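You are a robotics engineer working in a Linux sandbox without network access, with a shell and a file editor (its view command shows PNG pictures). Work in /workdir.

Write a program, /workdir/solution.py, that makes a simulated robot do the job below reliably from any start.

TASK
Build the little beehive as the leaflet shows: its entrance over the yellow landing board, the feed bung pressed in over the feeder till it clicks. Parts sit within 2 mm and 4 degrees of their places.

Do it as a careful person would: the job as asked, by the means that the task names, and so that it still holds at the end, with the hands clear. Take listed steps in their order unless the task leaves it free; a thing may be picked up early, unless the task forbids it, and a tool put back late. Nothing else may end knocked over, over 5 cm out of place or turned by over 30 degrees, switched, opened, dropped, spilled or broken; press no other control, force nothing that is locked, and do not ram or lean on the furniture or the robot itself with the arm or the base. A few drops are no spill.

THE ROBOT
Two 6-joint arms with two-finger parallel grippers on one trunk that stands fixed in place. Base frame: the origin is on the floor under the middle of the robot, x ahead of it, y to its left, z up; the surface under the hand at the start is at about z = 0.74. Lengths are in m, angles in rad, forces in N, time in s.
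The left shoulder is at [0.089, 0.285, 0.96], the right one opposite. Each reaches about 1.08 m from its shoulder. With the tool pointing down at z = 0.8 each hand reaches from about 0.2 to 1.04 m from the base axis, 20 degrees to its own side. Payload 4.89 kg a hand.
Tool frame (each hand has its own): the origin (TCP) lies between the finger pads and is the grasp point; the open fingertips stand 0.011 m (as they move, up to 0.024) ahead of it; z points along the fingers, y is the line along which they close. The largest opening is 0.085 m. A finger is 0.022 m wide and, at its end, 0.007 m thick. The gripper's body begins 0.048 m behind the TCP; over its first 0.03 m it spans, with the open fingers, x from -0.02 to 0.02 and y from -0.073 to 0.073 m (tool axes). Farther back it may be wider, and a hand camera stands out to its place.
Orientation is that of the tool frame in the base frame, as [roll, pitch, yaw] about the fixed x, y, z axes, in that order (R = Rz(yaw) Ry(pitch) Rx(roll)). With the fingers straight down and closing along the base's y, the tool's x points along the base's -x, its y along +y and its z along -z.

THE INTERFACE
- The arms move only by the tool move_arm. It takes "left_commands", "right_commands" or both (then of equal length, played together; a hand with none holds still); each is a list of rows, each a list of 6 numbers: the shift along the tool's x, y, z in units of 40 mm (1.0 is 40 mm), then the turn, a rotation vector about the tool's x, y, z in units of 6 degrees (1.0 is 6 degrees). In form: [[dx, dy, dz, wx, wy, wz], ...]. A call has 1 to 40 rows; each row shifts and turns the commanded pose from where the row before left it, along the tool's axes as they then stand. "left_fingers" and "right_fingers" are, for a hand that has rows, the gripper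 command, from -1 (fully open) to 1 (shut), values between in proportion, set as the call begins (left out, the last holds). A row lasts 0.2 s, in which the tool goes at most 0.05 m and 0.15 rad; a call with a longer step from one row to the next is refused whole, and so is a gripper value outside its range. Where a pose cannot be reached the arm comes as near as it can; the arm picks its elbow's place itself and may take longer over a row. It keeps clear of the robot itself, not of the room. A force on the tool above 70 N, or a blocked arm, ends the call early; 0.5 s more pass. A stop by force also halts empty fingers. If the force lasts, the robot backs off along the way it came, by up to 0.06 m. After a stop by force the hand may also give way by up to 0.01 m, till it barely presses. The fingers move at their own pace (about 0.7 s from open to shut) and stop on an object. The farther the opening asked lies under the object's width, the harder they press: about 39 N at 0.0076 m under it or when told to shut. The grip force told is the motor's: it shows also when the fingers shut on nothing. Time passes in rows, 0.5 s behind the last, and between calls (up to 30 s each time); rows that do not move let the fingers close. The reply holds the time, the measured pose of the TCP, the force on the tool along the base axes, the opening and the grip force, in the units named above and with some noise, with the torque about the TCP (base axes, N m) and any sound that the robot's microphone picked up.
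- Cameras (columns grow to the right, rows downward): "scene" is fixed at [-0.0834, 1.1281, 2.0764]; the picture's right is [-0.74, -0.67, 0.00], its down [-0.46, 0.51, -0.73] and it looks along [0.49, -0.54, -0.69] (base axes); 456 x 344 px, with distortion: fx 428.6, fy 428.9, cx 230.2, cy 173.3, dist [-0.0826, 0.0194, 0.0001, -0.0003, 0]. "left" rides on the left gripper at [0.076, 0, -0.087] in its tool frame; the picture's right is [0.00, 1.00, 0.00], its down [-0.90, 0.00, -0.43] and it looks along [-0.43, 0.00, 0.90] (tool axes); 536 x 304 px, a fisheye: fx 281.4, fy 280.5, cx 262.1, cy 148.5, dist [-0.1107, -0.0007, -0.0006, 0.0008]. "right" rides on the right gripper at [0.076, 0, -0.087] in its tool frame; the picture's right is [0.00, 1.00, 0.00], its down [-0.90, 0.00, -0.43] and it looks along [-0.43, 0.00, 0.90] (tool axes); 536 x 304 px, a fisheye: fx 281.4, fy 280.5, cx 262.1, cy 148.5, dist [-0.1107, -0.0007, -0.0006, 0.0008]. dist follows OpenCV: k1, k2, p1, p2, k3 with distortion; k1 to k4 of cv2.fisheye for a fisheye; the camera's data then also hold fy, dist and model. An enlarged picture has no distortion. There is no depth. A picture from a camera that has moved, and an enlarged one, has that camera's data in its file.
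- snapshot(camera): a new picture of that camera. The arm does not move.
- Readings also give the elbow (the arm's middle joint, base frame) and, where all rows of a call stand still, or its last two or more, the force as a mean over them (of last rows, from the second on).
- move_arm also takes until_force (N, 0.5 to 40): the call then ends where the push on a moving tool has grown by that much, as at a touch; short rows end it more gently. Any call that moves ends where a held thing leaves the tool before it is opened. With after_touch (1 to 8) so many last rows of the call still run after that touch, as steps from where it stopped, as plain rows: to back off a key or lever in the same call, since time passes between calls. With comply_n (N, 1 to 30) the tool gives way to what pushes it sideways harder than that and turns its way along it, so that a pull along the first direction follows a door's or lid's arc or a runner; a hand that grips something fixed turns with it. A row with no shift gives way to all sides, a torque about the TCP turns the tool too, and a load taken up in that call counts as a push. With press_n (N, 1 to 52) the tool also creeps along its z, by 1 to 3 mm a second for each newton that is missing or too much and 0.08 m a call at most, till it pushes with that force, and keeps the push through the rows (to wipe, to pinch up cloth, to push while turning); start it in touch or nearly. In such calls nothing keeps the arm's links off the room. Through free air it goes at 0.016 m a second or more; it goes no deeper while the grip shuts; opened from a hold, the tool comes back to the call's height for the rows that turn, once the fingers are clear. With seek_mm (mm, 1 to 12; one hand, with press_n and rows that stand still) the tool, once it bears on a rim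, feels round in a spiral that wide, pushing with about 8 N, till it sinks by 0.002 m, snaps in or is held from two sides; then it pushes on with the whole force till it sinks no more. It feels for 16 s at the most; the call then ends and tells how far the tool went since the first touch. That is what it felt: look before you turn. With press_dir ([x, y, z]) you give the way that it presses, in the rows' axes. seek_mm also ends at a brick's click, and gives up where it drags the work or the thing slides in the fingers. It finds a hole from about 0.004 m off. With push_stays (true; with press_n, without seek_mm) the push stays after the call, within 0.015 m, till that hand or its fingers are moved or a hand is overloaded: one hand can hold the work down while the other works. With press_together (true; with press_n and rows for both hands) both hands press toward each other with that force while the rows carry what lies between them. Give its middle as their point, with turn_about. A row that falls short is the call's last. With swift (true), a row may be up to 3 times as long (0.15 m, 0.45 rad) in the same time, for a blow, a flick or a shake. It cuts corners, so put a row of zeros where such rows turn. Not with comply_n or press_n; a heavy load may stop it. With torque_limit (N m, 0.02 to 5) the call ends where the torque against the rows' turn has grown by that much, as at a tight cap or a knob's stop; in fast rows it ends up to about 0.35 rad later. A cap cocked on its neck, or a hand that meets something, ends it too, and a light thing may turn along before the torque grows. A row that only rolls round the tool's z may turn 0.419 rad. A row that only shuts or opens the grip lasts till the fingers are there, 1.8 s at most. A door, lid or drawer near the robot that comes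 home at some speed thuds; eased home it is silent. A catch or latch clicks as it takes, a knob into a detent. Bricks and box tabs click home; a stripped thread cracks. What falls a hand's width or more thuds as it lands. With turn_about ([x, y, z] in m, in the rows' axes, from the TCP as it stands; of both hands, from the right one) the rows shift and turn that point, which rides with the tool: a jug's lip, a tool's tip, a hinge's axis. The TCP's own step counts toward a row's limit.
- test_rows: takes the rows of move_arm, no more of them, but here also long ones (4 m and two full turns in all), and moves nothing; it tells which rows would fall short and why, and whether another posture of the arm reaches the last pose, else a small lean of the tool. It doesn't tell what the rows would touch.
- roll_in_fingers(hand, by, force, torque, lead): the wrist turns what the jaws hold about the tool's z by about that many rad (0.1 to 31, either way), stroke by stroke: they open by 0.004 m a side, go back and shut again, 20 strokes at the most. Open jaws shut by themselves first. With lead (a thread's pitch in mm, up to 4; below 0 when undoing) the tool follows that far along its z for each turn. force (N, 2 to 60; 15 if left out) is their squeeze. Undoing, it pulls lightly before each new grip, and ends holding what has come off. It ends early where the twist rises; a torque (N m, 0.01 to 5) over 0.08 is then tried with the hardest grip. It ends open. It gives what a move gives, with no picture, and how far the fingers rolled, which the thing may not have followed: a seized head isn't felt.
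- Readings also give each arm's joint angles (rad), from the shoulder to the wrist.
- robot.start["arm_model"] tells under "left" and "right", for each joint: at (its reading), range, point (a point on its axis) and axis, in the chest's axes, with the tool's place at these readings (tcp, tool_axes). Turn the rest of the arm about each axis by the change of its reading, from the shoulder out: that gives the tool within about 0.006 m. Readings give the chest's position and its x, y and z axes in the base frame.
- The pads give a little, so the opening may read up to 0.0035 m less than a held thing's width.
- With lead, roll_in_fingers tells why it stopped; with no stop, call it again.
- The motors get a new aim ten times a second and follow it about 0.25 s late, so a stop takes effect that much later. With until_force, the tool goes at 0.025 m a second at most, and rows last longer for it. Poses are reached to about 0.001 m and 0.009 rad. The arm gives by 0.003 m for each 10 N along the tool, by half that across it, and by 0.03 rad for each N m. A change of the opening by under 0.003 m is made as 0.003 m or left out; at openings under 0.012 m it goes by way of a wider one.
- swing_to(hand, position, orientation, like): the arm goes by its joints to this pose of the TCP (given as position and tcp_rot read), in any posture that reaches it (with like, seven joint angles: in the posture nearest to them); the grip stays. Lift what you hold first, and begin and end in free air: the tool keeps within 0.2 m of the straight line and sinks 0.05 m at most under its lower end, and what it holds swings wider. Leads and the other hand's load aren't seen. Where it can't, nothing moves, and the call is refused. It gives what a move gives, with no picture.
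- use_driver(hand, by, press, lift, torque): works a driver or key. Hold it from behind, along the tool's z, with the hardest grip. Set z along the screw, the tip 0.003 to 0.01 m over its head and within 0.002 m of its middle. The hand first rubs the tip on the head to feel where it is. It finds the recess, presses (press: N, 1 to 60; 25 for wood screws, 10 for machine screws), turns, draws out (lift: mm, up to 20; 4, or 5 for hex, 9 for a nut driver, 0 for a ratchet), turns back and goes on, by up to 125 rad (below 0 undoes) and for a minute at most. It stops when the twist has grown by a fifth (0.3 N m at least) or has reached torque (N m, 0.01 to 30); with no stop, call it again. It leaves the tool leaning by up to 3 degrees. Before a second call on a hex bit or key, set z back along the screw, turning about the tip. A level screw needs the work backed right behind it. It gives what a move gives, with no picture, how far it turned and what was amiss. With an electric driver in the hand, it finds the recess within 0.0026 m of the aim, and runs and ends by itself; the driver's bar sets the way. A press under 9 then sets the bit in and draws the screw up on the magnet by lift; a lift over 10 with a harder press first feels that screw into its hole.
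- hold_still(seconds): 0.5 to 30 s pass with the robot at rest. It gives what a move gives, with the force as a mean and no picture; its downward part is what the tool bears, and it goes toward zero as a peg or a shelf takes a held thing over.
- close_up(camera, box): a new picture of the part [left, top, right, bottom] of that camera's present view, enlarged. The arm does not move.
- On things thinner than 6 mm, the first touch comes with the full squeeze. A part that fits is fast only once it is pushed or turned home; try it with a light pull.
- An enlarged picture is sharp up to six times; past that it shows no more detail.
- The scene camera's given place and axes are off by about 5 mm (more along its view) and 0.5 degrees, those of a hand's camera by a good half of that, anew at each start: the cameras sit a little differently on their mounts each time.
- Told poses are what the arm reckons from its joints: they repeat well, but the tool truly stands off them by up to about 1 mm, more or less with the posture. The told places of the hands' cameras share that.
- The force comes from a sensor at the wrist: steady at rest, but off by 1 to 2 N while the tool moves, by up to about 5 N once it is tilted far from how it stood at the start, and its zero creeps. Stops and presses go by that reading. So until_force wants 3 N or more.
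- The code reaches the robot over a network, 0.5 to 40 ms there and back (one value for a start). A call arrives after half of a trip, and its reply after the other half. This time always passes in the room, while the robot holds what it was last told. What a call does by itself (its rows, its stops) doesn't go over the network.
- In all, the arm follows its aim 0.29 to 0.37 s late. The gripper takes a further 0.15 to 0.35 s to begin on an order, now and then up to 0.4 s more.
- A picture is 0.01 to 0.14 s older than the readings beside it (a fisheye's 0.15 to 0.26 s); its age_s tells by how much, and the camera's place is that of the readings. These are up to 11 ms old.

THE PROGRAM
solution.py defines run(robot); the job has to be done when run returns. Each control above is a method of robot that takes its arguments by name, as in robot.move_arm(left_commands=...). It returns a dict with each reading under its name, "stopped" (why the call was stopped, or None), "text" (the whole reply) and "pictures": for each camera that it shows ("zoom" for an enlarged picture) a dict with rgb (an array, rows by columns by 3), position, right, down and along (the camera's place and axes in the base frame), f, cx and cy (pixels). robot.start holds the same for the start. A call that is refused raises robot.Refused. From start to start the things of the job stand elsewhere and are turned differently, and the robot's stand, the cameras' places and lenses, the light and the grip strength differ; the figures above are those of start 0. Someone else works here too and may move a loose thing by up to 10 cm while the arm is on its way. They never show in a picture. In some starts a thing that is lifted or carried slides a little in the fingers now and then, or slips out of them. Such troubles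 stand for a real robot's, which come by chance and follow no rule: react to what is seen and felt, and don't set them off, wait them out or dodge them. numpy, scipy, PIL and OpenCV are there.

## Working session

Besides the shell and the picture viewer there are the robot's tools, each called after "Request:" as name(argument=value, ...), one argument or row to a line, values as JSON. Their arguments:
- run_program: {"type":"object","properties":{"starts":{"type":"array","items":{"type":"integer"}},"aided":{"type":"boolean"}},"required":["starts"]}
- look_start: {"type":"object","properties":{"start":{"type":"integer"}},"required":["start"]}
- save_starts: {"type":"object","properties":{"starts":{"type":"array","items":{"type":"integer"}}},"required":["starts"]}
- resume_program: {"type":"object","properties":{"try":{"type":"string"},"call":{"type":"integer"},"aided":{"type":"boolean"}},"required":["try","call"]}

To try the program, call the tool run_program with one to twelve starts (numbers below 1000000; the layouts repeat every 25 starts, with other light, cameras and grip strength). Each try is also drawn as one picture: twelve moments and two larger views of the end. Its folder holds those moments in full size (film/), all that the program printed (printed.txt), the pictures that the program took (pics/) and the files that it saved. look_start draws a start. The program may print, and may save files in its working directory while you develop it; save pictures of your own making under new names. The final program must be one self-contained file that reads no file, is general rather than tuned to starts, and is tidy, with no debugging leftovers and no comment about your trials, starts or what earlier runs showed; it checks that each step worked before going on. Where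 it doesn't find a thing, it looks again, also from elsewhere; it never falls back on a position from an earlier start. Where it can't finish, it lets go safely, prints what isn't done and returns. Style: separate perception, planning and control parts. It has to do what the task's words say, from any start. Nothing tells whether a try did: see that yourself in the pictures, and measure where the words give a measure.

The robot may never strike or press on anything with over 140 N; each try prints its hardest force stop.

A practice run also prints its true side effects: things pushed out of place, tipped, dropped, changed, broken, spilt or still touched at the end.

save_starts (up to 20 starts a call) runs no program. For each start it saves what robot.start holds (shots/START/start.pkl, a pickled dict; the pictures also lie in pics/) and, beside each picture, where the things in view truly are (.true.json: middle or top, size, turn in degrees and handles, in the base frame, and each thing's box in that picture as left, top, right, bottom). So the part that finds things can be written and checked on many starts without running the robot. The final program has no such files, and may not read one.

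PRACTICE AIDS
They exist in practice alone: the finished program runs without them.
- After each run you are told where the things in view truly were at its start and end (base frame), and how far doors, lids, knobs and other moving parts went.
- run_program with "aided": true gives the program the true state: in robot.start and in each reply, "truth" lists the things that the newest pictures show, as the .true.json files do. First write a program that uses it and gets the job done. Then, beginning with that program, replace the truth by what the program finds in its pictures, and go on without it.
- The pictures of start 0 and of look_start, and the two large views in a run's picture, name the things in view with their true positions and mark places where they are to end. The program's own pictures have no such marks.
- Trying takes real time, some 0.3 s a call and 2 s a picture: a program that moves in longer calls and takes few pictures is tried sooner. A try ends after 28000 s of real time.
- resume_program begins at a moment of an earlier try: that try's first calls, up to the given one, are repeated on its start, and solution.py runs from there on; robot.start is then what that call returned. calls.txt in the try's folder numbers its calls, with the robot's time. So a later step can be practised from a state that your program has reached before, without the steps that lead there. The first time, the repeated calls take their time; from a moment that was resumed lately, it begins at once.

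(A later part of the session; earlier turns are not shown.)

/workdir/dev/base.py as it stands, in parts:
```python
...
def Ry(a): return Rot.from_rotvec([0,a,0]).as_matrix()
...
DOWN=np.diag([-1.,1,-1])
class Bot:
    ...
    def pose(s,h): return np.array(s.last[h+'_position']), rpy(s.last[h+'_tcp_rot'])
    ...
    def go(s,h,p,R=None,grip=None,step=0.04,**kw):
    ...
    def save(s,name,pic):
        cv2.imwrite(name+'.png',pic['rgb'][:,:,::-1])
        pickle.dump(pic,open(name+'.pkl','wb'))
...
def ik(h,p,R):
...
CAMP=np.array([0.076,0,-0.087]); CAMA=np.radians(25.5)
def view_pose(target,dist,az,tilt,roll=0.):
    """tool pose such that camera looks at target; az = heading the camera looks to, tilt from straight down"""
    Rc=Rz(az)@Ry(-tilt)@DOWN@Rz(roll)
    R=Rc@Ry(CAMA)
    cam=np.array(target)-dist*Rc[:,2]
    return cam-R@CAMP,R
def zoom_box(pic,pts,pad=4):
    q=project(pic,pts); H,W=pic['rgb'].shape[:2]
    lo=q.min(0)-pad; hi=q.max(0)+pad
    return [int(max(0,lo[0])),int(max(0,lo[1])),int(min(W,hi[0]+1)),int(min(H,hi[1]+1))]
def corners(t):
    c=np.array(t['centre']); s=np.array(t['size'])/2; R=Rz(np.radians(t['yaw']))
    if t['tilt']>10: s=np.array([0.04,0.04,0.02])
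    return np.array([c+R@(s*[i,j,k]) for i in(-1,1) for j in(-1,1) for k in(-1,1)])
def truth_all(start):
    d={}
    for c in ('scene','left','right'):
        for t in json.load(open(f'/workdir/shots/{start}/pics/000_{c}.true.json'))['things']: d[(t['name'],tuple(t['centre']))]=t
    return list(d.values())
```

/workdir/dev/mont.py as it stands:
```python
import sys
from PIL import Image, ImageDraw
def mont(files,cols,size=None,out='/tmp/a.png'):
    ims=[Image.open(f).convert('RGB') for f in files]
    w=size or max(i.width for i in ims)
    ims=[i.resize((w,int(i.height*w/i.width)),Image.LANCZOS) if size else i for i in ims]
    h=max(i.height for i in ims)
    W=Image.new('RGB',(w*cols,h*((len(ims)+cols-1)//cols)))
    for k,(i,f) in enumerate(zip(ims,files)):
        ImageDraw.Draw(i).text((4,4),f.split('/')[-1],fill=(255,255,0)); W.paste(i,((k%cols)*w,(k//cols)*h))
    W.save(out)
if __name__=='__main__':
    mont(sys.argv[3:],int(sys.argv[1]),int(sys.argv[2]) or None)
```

View /tmp/a.png

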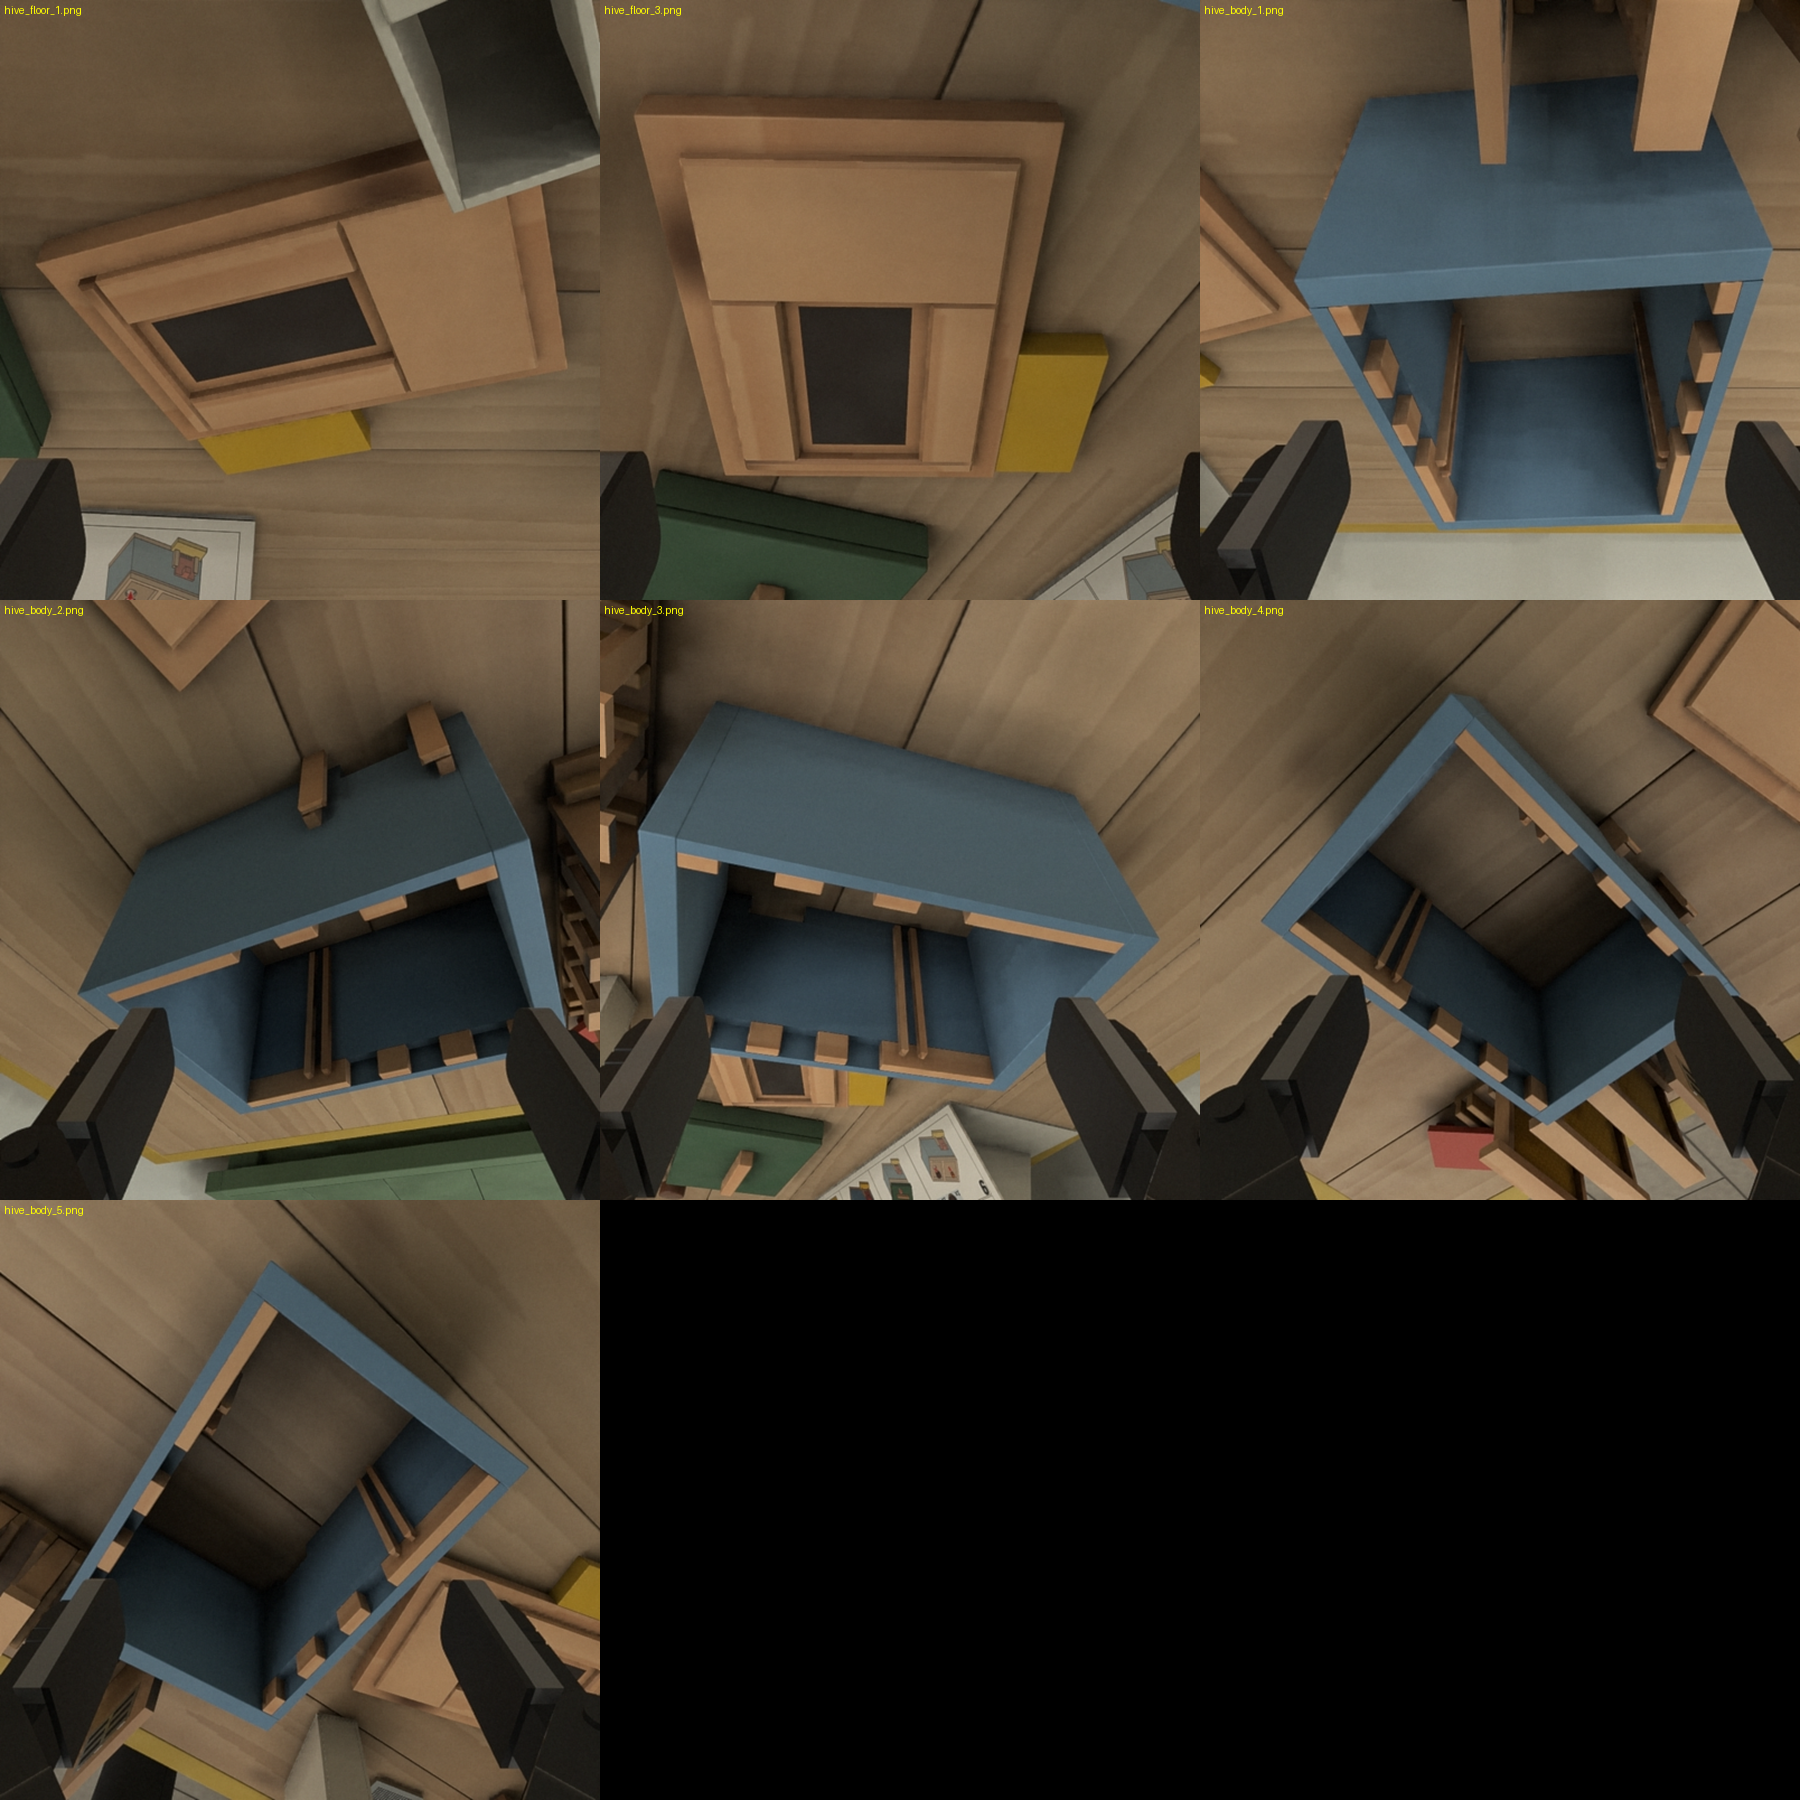

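```bash
cd /workdir/runs/005_start4; python3 ../../dev/mont.py 5 380 entrance_slide_[0-4].png fondant_feeder_[0124].png mesh_screen_1.png wax_frame_[023].png division_board_2.png frame_rack_3.png cell_plug_[12].png feed_bung_1.png crown_board_[01].png
```

```text
(no output)
```

View /tmp/a.png

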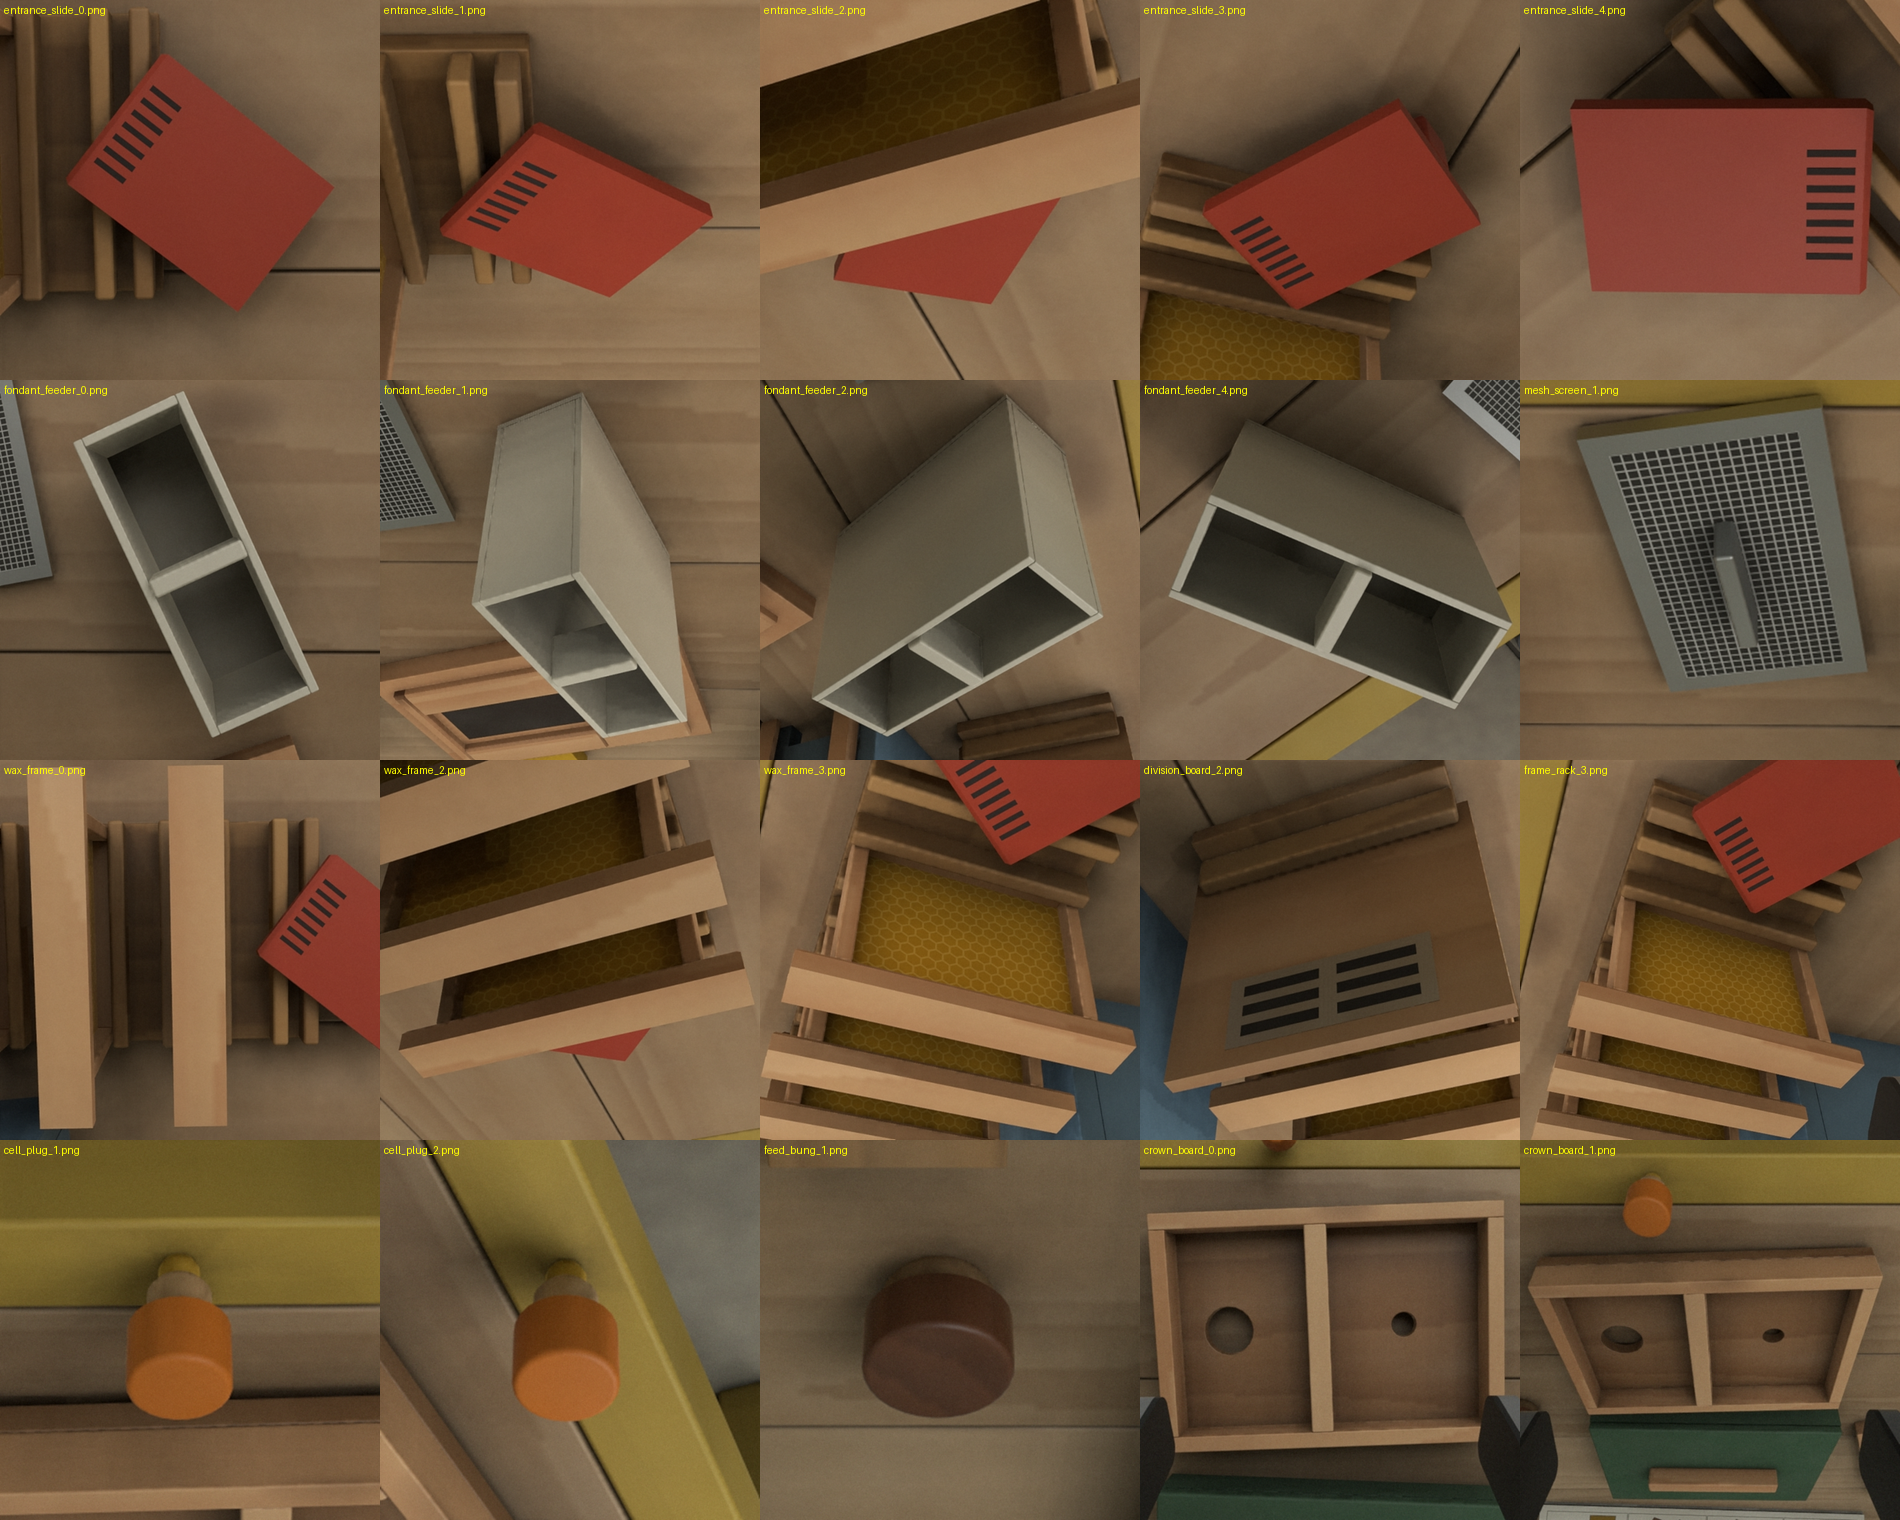

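```bash
cd /workdir; cat >> dev/base.py <<'E'
def fake_pic(robot,h,p,R):
    pic=dict(robot.start['pictures'][h]); Rc=R@Ry(-CAMA)
    pic['position']=p+R@CAMP; pic['right']=Rc[:,1]; pic['down']=-Rc[:,0]; pic['along']=Rc[:,2]
    return pic
E
cat dev/base.py > solution.py; cat >> solution.py <<'E'
def run(robot):
    b=Bot(robot); start=int(os.getcwd().split('start')[-1])
    T=truth_all(start)
    p,R=b.pose('left'); tgt=p+[0.1,-0.1,0.0]
    b.go('left',tgt,R); print(tgt,b.last['clock'],b.pose('left')[0])
    for i in range(3):
        b.last=robot.hold_still(seconds=0.5); print(b.last['clock'],b.pose('left')[0], b.last['left_tcp_rot'],b.last['left_force'])
    for i in range(4):
        b.last=robot.move_arm(left_commands=[[0,0,0,0,0,0]]); print(b.last['clock'],b.pose('left')[0])
    for i in range(4):
        b.last=robot.move_arm(left_commands=[[0,0.01,0,0,0,0]]); print(b.last['clock'],b.pose('left')[0])
    for i in range(4):
        b.last=robot.move_arm(left_commands=[[0,(-1)**i,0,0,0,0]]); print(b.last['clock'],b.pose('left')[0])
    for h in ('left','right'):
        s=1 if h=='left' else -1
        o='right' if h=='left' else 'left'
        b.go(o,[0.55,-s*0.55,1.1],DOWN)
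        for k,t in enumerate(T):
            if (t['centre'][1]>0)!=(s>0) or t['name'] in('bung block',): continue
            if t['name']=='wax frame' and T[k-1]['name']=='wax frame': continue
            c=np.array(t['centre'])
            V=[(0,8),(0,50),(70,50),(-70,50),(140,25),(-140,25)]
            if t['name'] in('hive body','hive floor'): V=[(0,15),(0,50),(60,30),(90,50),(-60,30),(-90,50),(120,20),(-120,20)]
            if t['name'] in('cell plug','feed bung'): V=[(0,8),(0,55),(70,55),(-70,55)]
            for vi,(az,tilt) in enumerate(V):
                for dist in (0.22,0.26,0.3,0.34,0.38):
                    p,R=view_pose(c,dist,np.radians(az),np.radians(tilt))
                    if p[2]>(0.90 if s>0 else 0.84) and (dist>0.25 or max(t['size'])<0.15): break
                d,q=ik(h,p,R)
                if d>0.81 or abs(q[6])>3.0 or p[0]>1.0 or not 0.4<q[5]<2.7: print('skip',t['name'],vi); continue
                p0,R0=b.pose(h)
                y0=np.arctan2(-R0[1,0],-R0[0,0])
                if abs(y0-np.radians(az))>2.5: b.go(h,[p0[0]-0.03,p0[1],1.0],DOWN)
                b.go(h,p,R); b.last=robot.hold_still(seconds=0.6)
                r=robot.close_up(camera=h,box=zoom_box(fake_pic(robot,h,p,R),corners(t)))
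                z=r['pictures']['zoom']; z['truth']=t; z['tool']=b.pose(h); z['hand']=h
                b.save(t['name'].replace(' ','_')+f'_{vi}',z)
        b.go(h,[0.7,s*0.2,1.0],DOWN)
        for gi,g in enumerate((-1,0,0.6,1)):
            b.go(h,[0.7,s*0.2,1.0],DOWN,grip=g); b.last=robot.hold_still(seconds=1.0)
            z=robot.close_up(camera=h,box=[130,130,400,304])['pictures']['zoom']; z['tool']=b.pose(h); z['hand']=h; z['opening']=b.last[h+'_opening']
            print(g,z['opening'])
            b.save(f'fingers_{h}_{gi}',z)
E
```

```text
(no output)
```

Request:
run_program(
  starts=[21],
)

```text
start 21: the program ran to its end; ended at 434 s after 275 calls; force stops 0; side effects: none; picture: runs/006_start21/film.png
truly, at the start (base frame, m): hive floor middle [0.872, 0.169, 0.75], turned 102.0 degrees; mesh screen middle [0.673, 0.087, 0.749], turned 128.0 degrees; hive body middle [0.888, 0.403, 0.795], turned -2.0 degrees; entrance slide middle [0.657, 0.604, 0.745], turned 144.0 degrees; division board middle [0.691, 0.326, 0.796], turned -94.0 degrees; wax frame middle [0.701, 0.464, 0.788], turned -94.0 degrees; wax frame middle [0.697, 0.418, 0.788], turned -94.0 degrees; wax frame middle [0.694, 0.372, 0.788], turned -94.0 degrees; fondant feeder middle [0.688, 0.209, 0.788], turned -67.0 degrees; crown board middle [0.69, -0.115, 0.755], turned -90.0 degrees; cell plug middle [0.588, 0.019, 0.757], turned 144.0 degrees; hive roof middle [0.891, -0.204, 0.764], turned -107.0 degrees; feed bung middle [0.725, -0.304, 0.753], turned 100.0 degrees; frame rack middle [0.697, 0.414, 0.751], turned -94.0 degrees; bung block middle [0.666, -0.27, 0.752], turned -81.0 degrees
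truly, at the end (base frame, m): hive floor middle [0.872, 0.169, 0.75], turned 102.0 degrees; mesh screen middle [0.673, 0.087, 0.749], turned 128.0 degrees; hive body middle [0.888, 0.403, 0.795], turned -2.0 degrees; entrance slide middle [0.657, 0.604, 0.745], turned 144.0 degrees; division board middle [0.691, 0.326, 0.796], turned -94.0 degrees; wax frame middle [0.701, 0.464, 0.788], turned -94.0 degrees; wax frame middle [0.697, 0.418, 0.788], turned -94.0 degrees; wax frame middle [0.694, 0.372, 0.788], turned -94.0 degrees; fondant feeder middle [0.688, 0.209, 0.788], turned -67.0 degrees; crown board middle [0.69, -0.115, 0.755], turned -90.0 degrees; cell plug middle [0.588, 0.019, 0.757], turned 144.0 degrees; hive roof middle [0.891, -0.204, 0.764], turned -107.0 degrees; feed bung middle [0.725, -0.304, 0.753], turned 100.0 degrees; bung block middle [0.666, -0.27, 0.752], turned -81.0 degrees; frame rack middle [0.697, 0.414, 0.751], turned -94.0 degrees; beehive leaflet middle [1.114, -0.158, 0.873], turned -92.0 degrees
[0.7643 0.3122 1.0583] 1.5 [0.7643 0.3124 1.0582]
2.5 [0.7643 0.3125 1.0582] [-3.142, 0.0, -3.141] [0.0, 0.3, -0.7]
3.5 [0.7643 0.3125 1.0582] [-3.142, 0.0, -3.141] [-0.2, 0.2, -0.5]
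4.5 [0.7643 0.3125 1.0582] [-3.142, 0.0, -3.141] [-0.1, 0.3, -0.7]
5.4 [0.7643 0.3125 1.0582]
6.2 [0.7643 0.3125 1.0582]
7.1 [0.7643 0.3125 1.0582]
8.0 [0.7643 0.3125 1.0582]
8.8 [0.7643 0.3125 1.0582]
9.7 [0.7641 0.3135 1.0583]
10.5 [0.7641 0.3135 1.0583]
11.4 [0.7649 0.314  1.0581]
12.3 [0.7641 0.3548 1.0582]
13.1 [0.764  0.3143 1.0583]
14.0 [0.7637 0.3541 1.0585]
14.8 [0.7642 0.3141 1.058 ]
skip hive floor 3
-1 0.0853
0 0.0425
0.6 0.0173
1 0.0
skip hive roof 0
-1 0.0853
0 0.0425
0.6 0.0173
1 0.0
```

```bash
mkdir -p /workdir/src; cd /workdir; cat > src/10_geometry.py <<'E'
"""Builds the little beehive of the leaflet with two arms.

The file has five parts: geometry, models of the parts, perception, planning and control.
Poses are 4x4 matrices in the base frame. The hive's frame has x along its long side towards the
feeder, y from the entrance to the back and z up.
"""
import itertools

import cv2
import numpy as np
from scipy.spatial.transform import Rotation

# ======================================================================================
# Geometry
# ======================================================================================

MM = 0.001
DEG = np.pi / 180
UP = np.array([0.0, 0.0, 1.0])
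TOOL_DOWN = np.diag([-1.0, 1.0, -1.0])
TABLE_Z = 0.74
HANDS = ("left", "right")


def unit(v):
    return np.asarray(v, float) / np.linalg.norm(v)


def wrap(angle, period=2 * np.pi):
    return (angle + period / 2) % period - period / 2


def rot(vector):
    return cv2.Rodrigues(np.asarray(vector, float))[0]


def rot_x(angle):
    return rot([angle, 0, 0])


def rot_y(angle):
    return rot([0, angle, 0])


def rot_z(angle):
    return rot([0, 0, angle])


def rot_vector(matrix):
    return Rotation.from_matrix(matrix).as_rotvec()


def pose(position=(0, 0, 0), rotation=None):
    result = np.eye(4)
    result[:3, 3] = position
    if rotation is not None:
        result[:3, :3] = rotation
    return result


def flat_pose(x, y, yaw, z=TABLE_Z):
    return pose([x, y, z], rot_z(yaw))


def inverse(t):
    return pose(-t[:3, :3].T @ t[:3, 3], t[:3, :3].T)


def apply(t, points):
    return np.asarray(points, float) @ t[:3, :3].T + t[:3, 3]


def shifted(t, shift):
    """The pose moved along the base axes."""
    return pose(t[:3, 3] + shift, t[:3, :3])


def nudged(t, change, pivot=None):
    """The pose shifted by change[:3] and turned by change[3:] about the pivot, in outer axes."""
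    pivot = t[:3, 3] if pivot is None else pivot
    turn = rot(change[3:])
    return pose(pivot + turn @ (t[:3, 3] - pivot) + change[:3], turn @ t[:3, :3])


def yaw_of(t):
    return np.arctan2(t[1, 0], t[0, 0])


def tilt_of(t):
    return np.arccos(np.clip(t[2, 2], -1, 1))


def turn_between(a, b):
    return np.linalg.norm(rot_vector(a[:3, :3].T @ b[:3, :3]))


def distance(a, b):
    return np.linalg.norm(a[:3, 3] - b[:3, 3])


def blend(a, b, share):
    turn = rot_vector(a[:3, :3].T @ b[:3, :3])
    return pose(a[:3, 3] + share * (b[:3, 3] - a[:3, 3]), a[:3, :3] @ rot(share * turn))


def box_corners(low, high):
    return np.array(list(itertools.product(*zip(low, high))))


def rays_hit_boxes(starts, ends, low, high):
    """Which of the segments from starts to ends pass through any of the boxes."""
    way = np.broadcast_to(ends, starts.shape) - starts
    way = np.where(np.abs(way) < 1e-9, 1e-9, way)[:, None]
    a, b = (low - starts[:, None]) / way, (high - starts[:, None]) / way
    enter, leave = np.minimum(a, b).max(2), np.maximum(a, b).min(2)
    return ((enter < leave) & (leave > 0) & (enter < 1)).any(1)


E
cat > src/20_shape.py <<'E'
# ======================================================================================
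# Models of the parts
# ======================================================================================


class Shape:
    """A part made of boxes (x0, x1, y0, y1, z0, z1, material) and upright cylinders
    (x, y, radius, z0, z1, material), with round holes (x, y, radius, z0, z1). All in mm."""

    def __init__(self, boxes=(), cylinders=(), holes=(), spacing=3.0):
        self.cylinders = [(np.array(c[:5]) * MM, c[5]) for c in cylinders]
        self.holes = [np.array(h) * MM for h in holes]
        self.box_low = np.array([b[0:6:2] for b in boxes], float).reshape(-1, 3) * MM
        self.box_high = np.array([b[1:6:2] for b in boxes], float).reshape(-1, 3) * MM
        self.box_material = [b[6] for b in boxes]
        lows, highs = list(self.box_low), list(self.box_high)
        for (x, y, r, z0, z1), _ in self.cylinders:
            for a, b in ((0.96, 0.25), (0.25, 0.96), (0.82, 0.55), (0.55, 0.82)):
                lows.append([x - a * r, y - b * r, z0])
                highs.append([x + a * r, y + b * r, z1])
        self.low, self.high = np.array(lows), np.array(highs)
        self.corners = box_corners(self.low.min(0), self.high.max(0))
        self.centre = self.corners.mean(0)
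        self.radius = np.linalg.norm(self.corners[0] - self.centre)
        self.edge_points, self.edge_tangents = self._sample_edges(spacing * MM)

    def material_at(self, points):
        """The material at each point, '' in the air. Later boxes lie over earlier ones."""
        result = np.full(len(points), "", dtype="U8")
        for low, high, material in zip(self.box_low, self.box_high, self.box_material):
            result[((points > low) & (points < high)).all(1)] = material
        for (x, y, r, z0, z1), material in self.cylinders + [(h, "") for h in self.holes]:
            within = np.hypot(points[:, 0] - x, points[:, 1] - y) < r
            result[within & (points[:, 2] > z0) & (points[:, 2] < z1)] = material
        return result

    def _sample_edges(self, spacing):
        points, tangents, firsts, seconds = [], [], [], []
        axes = np.eye(3)
        for (low, high), k in itertools.product(zip(self.box_low, self.box_high), range(3)):
            i, j = (k + 1) % 3, (k + 2) % 3
            count = int((high[k] - low[k]) / spacing)
            along = low[k] + (np.arange(count) + 0.5) * (high[k] - low[k]) / max(count, 1)
            for a, b, t in itertools.product((low[i], high[i]), (low[j], high[j]), along):
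                points.append(a * axes[i] + b * axes[j] + t * axes[k])
                tangents.append(axes[k]), firsts.append(axes[i]), seconds.append(axes[j])
        for x, y, r, z0, z1 in [c for c, _ in self.cylinders] + self.holes:
            angles = np.linspace(0, 2 * np.pi, max(16, int(4 * np.pi * r / spacing)), endpoint=False)
            for z, angle in itertools.product((z0, z1), angles):
                out = np.array([np.cos(angle), np.sin(angle), 0])
                points.append(np.array([x, y, z]) + r * out)
                tangents.append(np.cross(UP, out)), firsts.append(out), seconds.append(UP)
        points, tangents, firsts, seconds = map(np.array, (points, tangents, firsts, seconds))
        around = np.array([self.material_at(points + 0.05 * MM * (a * firsts + b * seconds))
                           for a, b in ((1, 1), (1, -1), (-1, -1), (-1, 1))])
        solid = around != ""
        flush = (solid.sum(0) == 2) & (solid[0] != solid[2])
        one_colour = ((around == np.sort(around, axis=0)[-1]) | ~solid).all(0)
        keep = np.flatnonzero(solid.any(0) & ~solid.all(0) & ~(flush & one_colour))
        grain = np.where(np.abs(tangents[keep]) > 0.999, 0.8 * spacing, 0.3 * MM)
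        keys = np.c_[np.round(points[keep] / grain), np.round(tangents[keep])]
        keep = keep[np.sort(np.unique(keys, axis=0, return_index=True)[1])]
        return points[keep], tangents[keep]

    def outline(self, eye):
        """Edge points and their tangents that are seen from the eye, all in the part's frame."""
        points, tangents = [self.edge_points], [self.edge_tangents]
        for (x, y, r, z0, z1), _ in self.cylinders:
            away = np.hypot(eye[0] - x, eye[1] - y)
            if away > 1.5 * r:
                heights = np.arange(z0 + 1.5 * MM, z1 - MM, 1.5 * MM)
                for side in (-1, 1):
                    angle = np.arctan2(eye[1] - y, eye[0] - x) + side * np.arccos(r / away)
                    rim = np.array([x + r * np.cos(angle), y + r * np.sin(angle), 0])
                    points.append(rim + np.outer(heights, UP))
                    tangents.append(np.tile(UP, (len(heights), 1)))
        points, tangents = np.vstack(points), np.vstack(tangents)
        seen = ~self.hides(points, eye, -0.15 * MM)
        return points[seen], tangents[seen]

    def hides(self, points, eye, margin=0.0):
        return rays_hit_boxes(points, eye, self.low - margin, self.high + margin)


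def mirrored(boxes, axis):
    """The boxes together with their mirror images along the axis."""
    images = [b[:2 * axis] + (-b[2 * axis + 1], -b[2 * axis]) + b[2 * axis + 2:] for b in boxes]
    return list(boxes) + images


E
cat > src/30_vision.py <<'E'
# ======================================================================================
# Perception: pictures and fitting models to their edges
# ======================================================================================


class View:
    """A picture with its camera. `mount` is a list that holds the camera's present correction."""

    def __init__(self, picture, mount, hand=None, tool=None, opening=0.0):
        self.hand, self.tool, self.opening, self.mount = hand, tool, opening, mount
        axes = np.array([picture["right"], picture["down"], picture["along"]], float).T
        self.told = pose(picture["position"], Rotation.from_matrix(axes).as_matrix())
        self.focal = np.array([picture["f"], picture.get("fy", picture["f"])])
        self.middle = np.array([picture["cx"], picture["cy"]])
        self.model, self.dist = picture.get("model"), picture.get("dist")
        self.rgb = picture.get("rgb")
        self.hidden = []
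        self._gradients = {}

    @property
    def camera(self):
        return self.told @ self.mount[0]

    @property
    def eye(self):
        return self.camera[:3, 3]

    def project(self, points, camera=None):
        local = apply(inverse(self.camera if camera is None else camera), points)
        flat, depth = local[..., :2], local[..., 2:]
        if self.model == "fisheye":
            radius = np.linalg.norm(flat, axis=-1, keepdims=True) + 1e-12
            angle = np.minimum(np.arctan2(radius, depth), 1.6)
            flat = flat / radius * angle * (1 + sum(k * angle ** (2 * i + 2) for i, k in enumerate(self.dist)))
        else:
            flat = flat / np.maximum(depth, 1e-4)
            if self.model == "radial":
                square = np.minimum((flat ** 2).sum(-1, keepdims=True), 2.0)
                flat = flat * (1 + self.dist[0] * square + self.dist[1] * square ** 2)
        return flat * self.focal + self.middle

    def covers(self, pixels, border=3):
        rows, columns = self.rgb.shape[:2]
        inside = (pixels > border).all(-1) & (pixels < [columns - 1 - border, rows - 1 - border]).all(-1)
        if self.model == "fisheye":
            inside &= np.linalg.norm((pixels - self.middle) / self.focal, axis=-1) < 0.88
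        return inside

    def sees(self, points, skip=None):
        """Which points are in the picture and not behind any of the things in `hidden`."""
        seen = self.covers(self.project(points))
        for shape, place in self.hidden:
            if shape is not skip and seen.any():
                back = inverse(place)
                seen[seen] = ~shape.hides(apply(back, points[seen]), apply(back, self.eye), MM)
        return seen

    def pixels_per_metre(self, point):
        local = apply(inverse(self.camera), point)
        return self.focal[0] / (np.linalg.norm(local) if self.model == "fisheye" else max(local[2], 0.02))

    def gradients(self, blur):
        """Column and row gradients of the logarithm of each colour."""
        blur = max(0.8, round(blur * 2) / 2)
        if blur not in self._gradients:
            image = np.log(cv2.GaussianBlur(self.rgb.astype(np.float32), (0, 0), blur) + 0.2 * self.rgb.mean())
            grey = image.mean(2, keepdims=True)
            image = (grey + 2.0 * (image - grey)).astype(np.float32)
            self._gradients[blur] = [cv2.Sobel(image, cv2.CV_32F, *d, ksize=1) * blur for d in ((1, 0), (0, 1))]
        return self._gradients[blur]


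def sample(image, pixels):
    """Bilinear samples of the image at pixels of the shape (rows, columns, 2)."""
    return cv2.remap(image, np.ascontiguousarray(pixels, np.float32), None, cv2.INTER_LINEAR)


class EdgeProfiles:
    """Edge strength across each visible model edge of one part in one view."""
    STEP = 0.5

    def __init__(self, view, shape, place, reach):
        self.view = view
        points, tangents = shape.outline(apply(inverse(place), view.eye))
        seen = view.sees(apply(place, points), skip=shape)
        points, tangents = points[seen], tangents[seen]
        pixels = view.project(apply(place, points))
        along = view.project(apply(place, points + MM * tangents)) - pixels
        self.scale = view.pixels_per_metre(apply(place, shape.centre))
        length = np.linalg.norm(along, axis=1)
        long_enough = length > 0.25 * MM * self.scale
        self.points, self.tangents, self.pixels = points[long_enough], tangents[long_enough], pixels[long_enough]
        along = along[long_enough] / length[long_enough, None]
        self.normals = along[:, ::-1] * [1, -1]
        half = int(max(reach * self.scale, 3) / self.STEP) + 1
        self.offsets = np.arange(-half, half + 1) * self.STEP
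        self.strength = np.zeros((len(self.points), len(self.offsets)), np.float32)
        if len(self.points):
            gx, gy = view.gradients(0.2 * MM * self.scale)
            line = self.pixels[:, None] + self.offsets[:, None] * self.normals[:, None]
            spread = max(1.0, 0.8 * MM * self.scale)
            nx, ny = self.normals[:, 0, None, None], self.normals[:, 1, None, None]
            across = sum(nx * sample(gx, line + k * spread * along[:, None])
                         + ny * sample(gy, line + k * spread * along[:, None]) for k in (-1, 0, 1)) / 3
            self.strength = np.linalg.norm(across, axis=2)
        self._find_peaks()

    def _find_peaks(self):
        before, here, after = self.strength[:, :-2], self.strength[:, 1:-1], self.strength[:, 2:]
        is_peak = (here > before) & (here >= after) & (here > 0.015)
        self.peak_weight = np.where(is_peak, here ** 2 / (here ** 2 + 0.06 ** 2), 0.0)
        bend = np.minimum(before - 2 * here + after, -1e-9)
        self.peak_offset = self.offsets[1:-1] + self.STEP * np.clip(0.5 * (before - after) / bend, -1, 1)

    def moved(self, place, camera=None):
        """How far each edge point lies along its normal from where it was sampled, in pixels."""
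        return ((self.view.project(apply(place, self.points), camera) - self.pixels) * self.normals).sum(1)

    def pull(self, moved, spread):
        """For each edge point the offset of the picture's edge that it belongs to, and a weight."""
        sigma = max(spread * self.scale, 0.6)
        weights = self.peak_weight * np.exp(-0.5 * ((self.peak_offset - moved[:, None]) / sigma) ** 2)
        total = weights.sum(1)
        return (weights * self.peak_offset).sum(1) / (total + 1e-9), total / (total + 0.25), sigma

    def support(self, place, spread=0.5 * MM):
        """For each edge point from 0 to 1, how clearly the picture has an edge there."""
        sigma = max(spread * self.scale, 0.7)
        apart = self.peak_offset - self.moved(place)[:, None]
        return (self.peak_weight * np.exp(-0.5 * (apart / sigma) ** 2)).max(1, initial=0)


E
cat > dev/load.py <<'E'
import glob, pickle, json, sys, os
_src=''.join(open(f).read() for f in sorted(glob.glob('/workdir/src/*.py')))
exec(compile(_src,'solution','exec'),globals())
def overlay(view,items,scale=1,col=(0,255,0)):
    im=np.ascontiguousarray(np.clip(view.rgb*(110/view.rgb.mean()),0,255).astype(np.uint8))
    if scale!=1: im=cv2.resize(im,None,fx=scale,fy=scale,interpolation=cv2.INTER_CUBIC)
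    for shape,place in items:
        p,_=shape.outline(apply(inverse(place),view.eye))
        p=apply(place,p); p=p[view.sees(p,skip=shape)]
        for q in (view.project(p)+0.5)*scale-0.5:
            cv2.circle(im,(int(q[0]*16),int(q[1]*16)),12,col,-1,cv2.LINE_AA,4)
    return im
def tile(ims,cols,out='/tmp/a.png'):
    h=max(i.shape[0] for i in ims); w=max(i.shape[1] for i in ims)
    W=np.zeros((h*((len(ims)+cols-1)//cols),w*cols,3),np.uint8)
    for k,i in enumerate(ims): W[(k//cols)*h:(k//cols)*h+i.shape[0],(k%cols)*w:(k%cols)*w+i.shape[1]]=i
    cv2.imwrite(out,W[:,:,::-1])
E
cat > dev/calib0.py <<'E'
from load import *
from scipy.optimize import least_squares
run=sys.argv[1]
S={'hive_roof':(Shape([(-106,106,-76,76,0,0.01,'a')][:0]+[(-106,106,-76,76,20,20.01,'a')]),0),
 'crown_board':(Shape([(-97,97,-67,67,0,30,'a')]),0),'fondant_feeder':(Shape([(-19,19,-52,52,0,96,'a')]),0),
 'hive_body':(Shape([(-97,97,-67,67,0,110,'a')]),5.5),'hive_floor':(Shape([(-97,97,-67,67,0,14,'a')]),19),
 'mesh_screen':(Shape([(-50,50,-28,28,0,3,'a')]),0),'division_board':(Shape([(-3,3,-54,54,40,105,'a')]),0),
 'wax_frame':(Shape([(-9,9,-60.5,60.5,80,89,'a')]),0),'feed_bung':(Shape(cylinders=[(0,0,18,12,27,'a')]),0),'cell_plug':(Shape(cylinders=[(0,0,11,17,35,'a')]),0)}
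del S['hive_roof']
out={}
for hand in HANDS:
    mount=[np.eye(4)]; objs=[]
    for n,(sh,oy) in S.items():
        vs=[]
        for f in sorted(glob.glob(f'{run}/{n}_*.pkl')):
            z=pickle.load(open(f,'rb'))
            if z['hand']==hand: vs.append(View(z,mount)); t=z['truth']
        if vs: objs.append([n,sh,flat_pose(*t['centre'][:2],t['yaw']*DEG)@pose([0,oy*MM,0]),vs])
    T0=[o[2].copy() for o in objs]
    for reach,spread in [(10,5),(10,4),(8,3),(6,2),(4,1.5),(3,1),(2,.6),(2,.5)]:
        P=[[EdgeProfiles(v,o[1],o[2],reach*MM) for v in o[3]] for o in objs]
        def state(x): return mount[0]@pose(x[:3],rot(x[3:6])),[nudged(o[2],np.array([x[6+3*i],x[7+3*i],0,0,0,x[8+3*i]])) for i,o in enumerate(objs)]
        x=np.zeros(6+3*len(objs))
        for it in range(3):
            m,Ts=state(x); tg=[[p.pull(p.moved(T,p.view.told@m),spread*MM) for p in ps] for ps,T in zip(P,Ts)]
            def res(x):
                m,Ts=state(x)
                return np.concatenate([(p.moved(T,p.view.told@m)-g[0])*np.sqrt(g[1])/g[2] for ps,T,gs in zip(P,Ts,tg) for p,g in zip(ps,gs)]+[(T[:2,3]-t0[:2,3])/0.0002 for T,t0 in zip(Ts,T0)]+[x*10])
            x=least_squares(res,x,max_nfev=2,x_scale=1e-3).x
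        mount[0],Ts=state(x)
        for o,T in zip(objs,Ts): o[2]=T
    print(hand,(mount[0][:3,3]/MM).round(2),(rot_vector(mount[0][:3,:3])/DEG).round(2))
    for o,t0,ps in zip(objs,T0,P): print('  ',o[0],((o[2]-t0)[:2,3]/MM).round(2),round(yaw_of(o[2])/DEG,2),[round(p.support(o[2]).mean(),2) for p in ps]); out[o[0]]=o[2]
    out[hand]=mount[0]
pickle.dump(out,open(f'{run}/cal.pkl','wb'))
E
cd dev; time python3 calib0.py ../runs/006_start21;  python3 calib0.py ../runs/005_start4
```

```text
left [ 1.61 -0.41  7.97] [-0.13 -0.3  -0.1 ]
   fondant_feeder [-0.54  0.39] -66.83 [np.float64(0.6), np.float64(0.5), np.float64(0.55), np.float64(0.59), np.float64(0.55), np.float64(0.75)]
   hive_body [-0.54  0.23] -2.22 [np.float64(0.85), np.float64(0.71), np.float64(0.78), np.float64(0.72), np.float64(0.81), np.float64(0.75), np.float64(0.69), np.float64(0.67)]
   hive_floor [-0.69  0.3 ] 102.21 [np.float64(0.91), np.float64(0.6), np.float64(0.7), np.float64(0.86), np.float64(0.7), np.float64(0.81), np.float64(0.68)]
   mesh_screen [-1.04  0.07] 127.67 [np.float64(0.59), np.float64(0.39), np.float64(0.35), np.float64(0.23), np.float64(0.74), np.float64(0.43)]
   division_board [-0.54  0.02] -94.05 [np.float64(0.9), np.float64(0.56), np.float64(0.62), np.float64(0.59), np.float64(0.71), np.float64(0.71)]
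   wax_frame [-0.82 -0.37] -94.05 [np.float64(0.92), np.float64(0.89), np.float64(0.66), np.float64(0.74), np.float64(0.86), np.float64(0.83)]
   cell_plug [-0.37 -0.35] 144.12 [np.float64(0.84), np.float64(0.7), np.float64(0.66), np.float64(0.66)]
right [ 0.15 -0.78 -2.26] [-0.19 -0.22 -0.  ]
   crown_board [-1.1  -0.81] -90.18 [np.float64(0.69), np.float64(0.63), np.float64(0.76), np.float64(0.71), np.float64(0.86), np.float64(0.93)]
   feed_bung [-1.15 -0.41] 100.06 [np.float64(0.63), np.float64(0.85), np.float64(0.81), np.float64(0.72)]
left [-3.3   1.69  2.07] [-0.    0.14 -0.05]
   fondant_feeder [-0.12 -0.5 ] -65.14 [np.float64(0.34), np.float64(0.57), np.float64(0.4), np.float64(0.59), np.float64(0.57), np.float64(0.54)]
   hive_body [-0.1  -0.41] 5.17 [np.float64(0.58), np.float64(0.75), np.float64(0.65), np.float64(0.69), np.float64(0.74)]
   hive_floor [-1.05  0.56] 108.45 [np.float64(0.4), np.float64(0.59)]
   mesh_screen [-1.48 -0.67] -169.41 [np.float64(0.59), np.float64(0.55), np.float64(0.38), np.float64(0.34), np.float64(0.55), np.float64(0.62)]
   division_board [-0.75 -0.21] -89.39 [np.float64(0.57), np.float64(0.67), np.float64(0.72), np.float64(0.51), np.float64(0.54), np.float64(0.73)]
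   wax_frame [-0.03  0.12] -89.4 [np.float64(0.85), np.float64(0.77), np.float64(0.71), np.float64(0.69), np.float64(0.73), np.float64(0.86)]
right [ 0.24  2.07 -0.93] [ 0.28  0.45 -0.11]
   crown_board [-1.14 -0.12] -87.41 [np.float64(0.83), np.float64(0.57), np.float64(0.69), np.float64(0.49), np.float64(0.6), np.float64(0.78)]
   feed_bung [-0.97 -0.39] -146.05 [np.float64(0.81), np.float64(0.82), np.float64(0.66), np.float64(0.5), np.float64(0.48), np.float64(0.76)]
   cell_plug [-1.54 -0.3 ] 128.98 [np.float64(0.76), np.float64(0.74), np.float64(0.58), np.float64(0.6), np.float64(0.68), np.float64(0.8)]
real	0m12.446s
user	0m14.617s
sys	0m1.334s
```

```bash
cd /workdir/dev; cat >> load.py <<'E'
def getview(run,name,cal=None):
    cal=cal or pickle.load(open(f'/workdir/runs/{run}/cal.pkl','rb'))
    z=pickle.load(open(f'/workdir/runs/{run}/{name}.pkl','rb'))
    v=View(z,[cal[z['hand']]],z['hand']); v.truth=z.get('truth'); v.z=z
    return v,cal.get(name.rsplit('_',1)[0])
def ortho(v,T,axis,val,ra,rb,k=4,tick=10,gain=None):
    ia,ib=[i for i in range(3) if i!=axis]
    A,B=np.meshgrid(np.arange(ra[0],ra[1],1/k),np.arange(rb[1],rb[0],-1/k))
    P=np.zeros(A.shape+(3,)); P[...,ia]=A; P[...,ib]=B; P[...,axis]=val
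    im=cv2.remap(v.rgb,v.project(apply(T,P*MM)).astype(np.float32),None,cv2.INTER_CUBIC)
    im=np.clip(im*(gain or 120/v.rgb.mean()),0,255).astype(np.uint8); o=im.copy()
    for a in range(int(np.ceil(ra[0]/tick))*tick,ra[1],tick):
        x=int((a-ra[0])*k); cv2.line(o,(x,0),(x,9999),(0,255,255),1); 
    for b in range(int(np.ceil(rb[0]/tick))*tick,rb[1],tick):
        y=int((rb[1]-b)*k); cv2.line(o,(0,y),(9999,y),(0,255,255),1)
    im=cv2.addWeighted(im,0.8,o,0.2,0)
    for a in range(int(np.ceil(ra[0]/tick))*tick,ra[1],tick): cv2.putText(im,str(a),(int((a-ra[0])*k)-8,12),0,0.35,(255,255,255),1)
    for b in range(int(np.ceil(rb[0]/tick))*tick,rb[1],tick): cv2.putText(im,str(b),(2,int((rb[1]-b)*k)+4),0,0.35,(255,255,255),1)
    return im
E
python3 - <<'E'
from load import *
R='006_start21'
ims=[]
v,T=getview(R,'hive_floor_0'); ims.append(ortho(v,T,2,20,(-105,105),(-110,75),4.5))
v,T=getview(R,'hive_body_0'); ims.append(ortho(v,T,2,110,(-105,105),(-110,75),4.5))
v,T=getview(R,'hive_body_3'); ims.append(ortho(v,T,1,-67,(-105,105),(-15,120),4.5,gain=2.2))
v,T=getview(R,'hive_body_3'); ims.append(ortho(v,T,1,55,(-105,105),(-15,120),4.5,gain=2.2))
tile(ims,2)
im=cv2.imread('/tmp/a.png'); cv2.imwrite('/tmp/a.png',im[:1450])
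E
```

```text
(no output)
```

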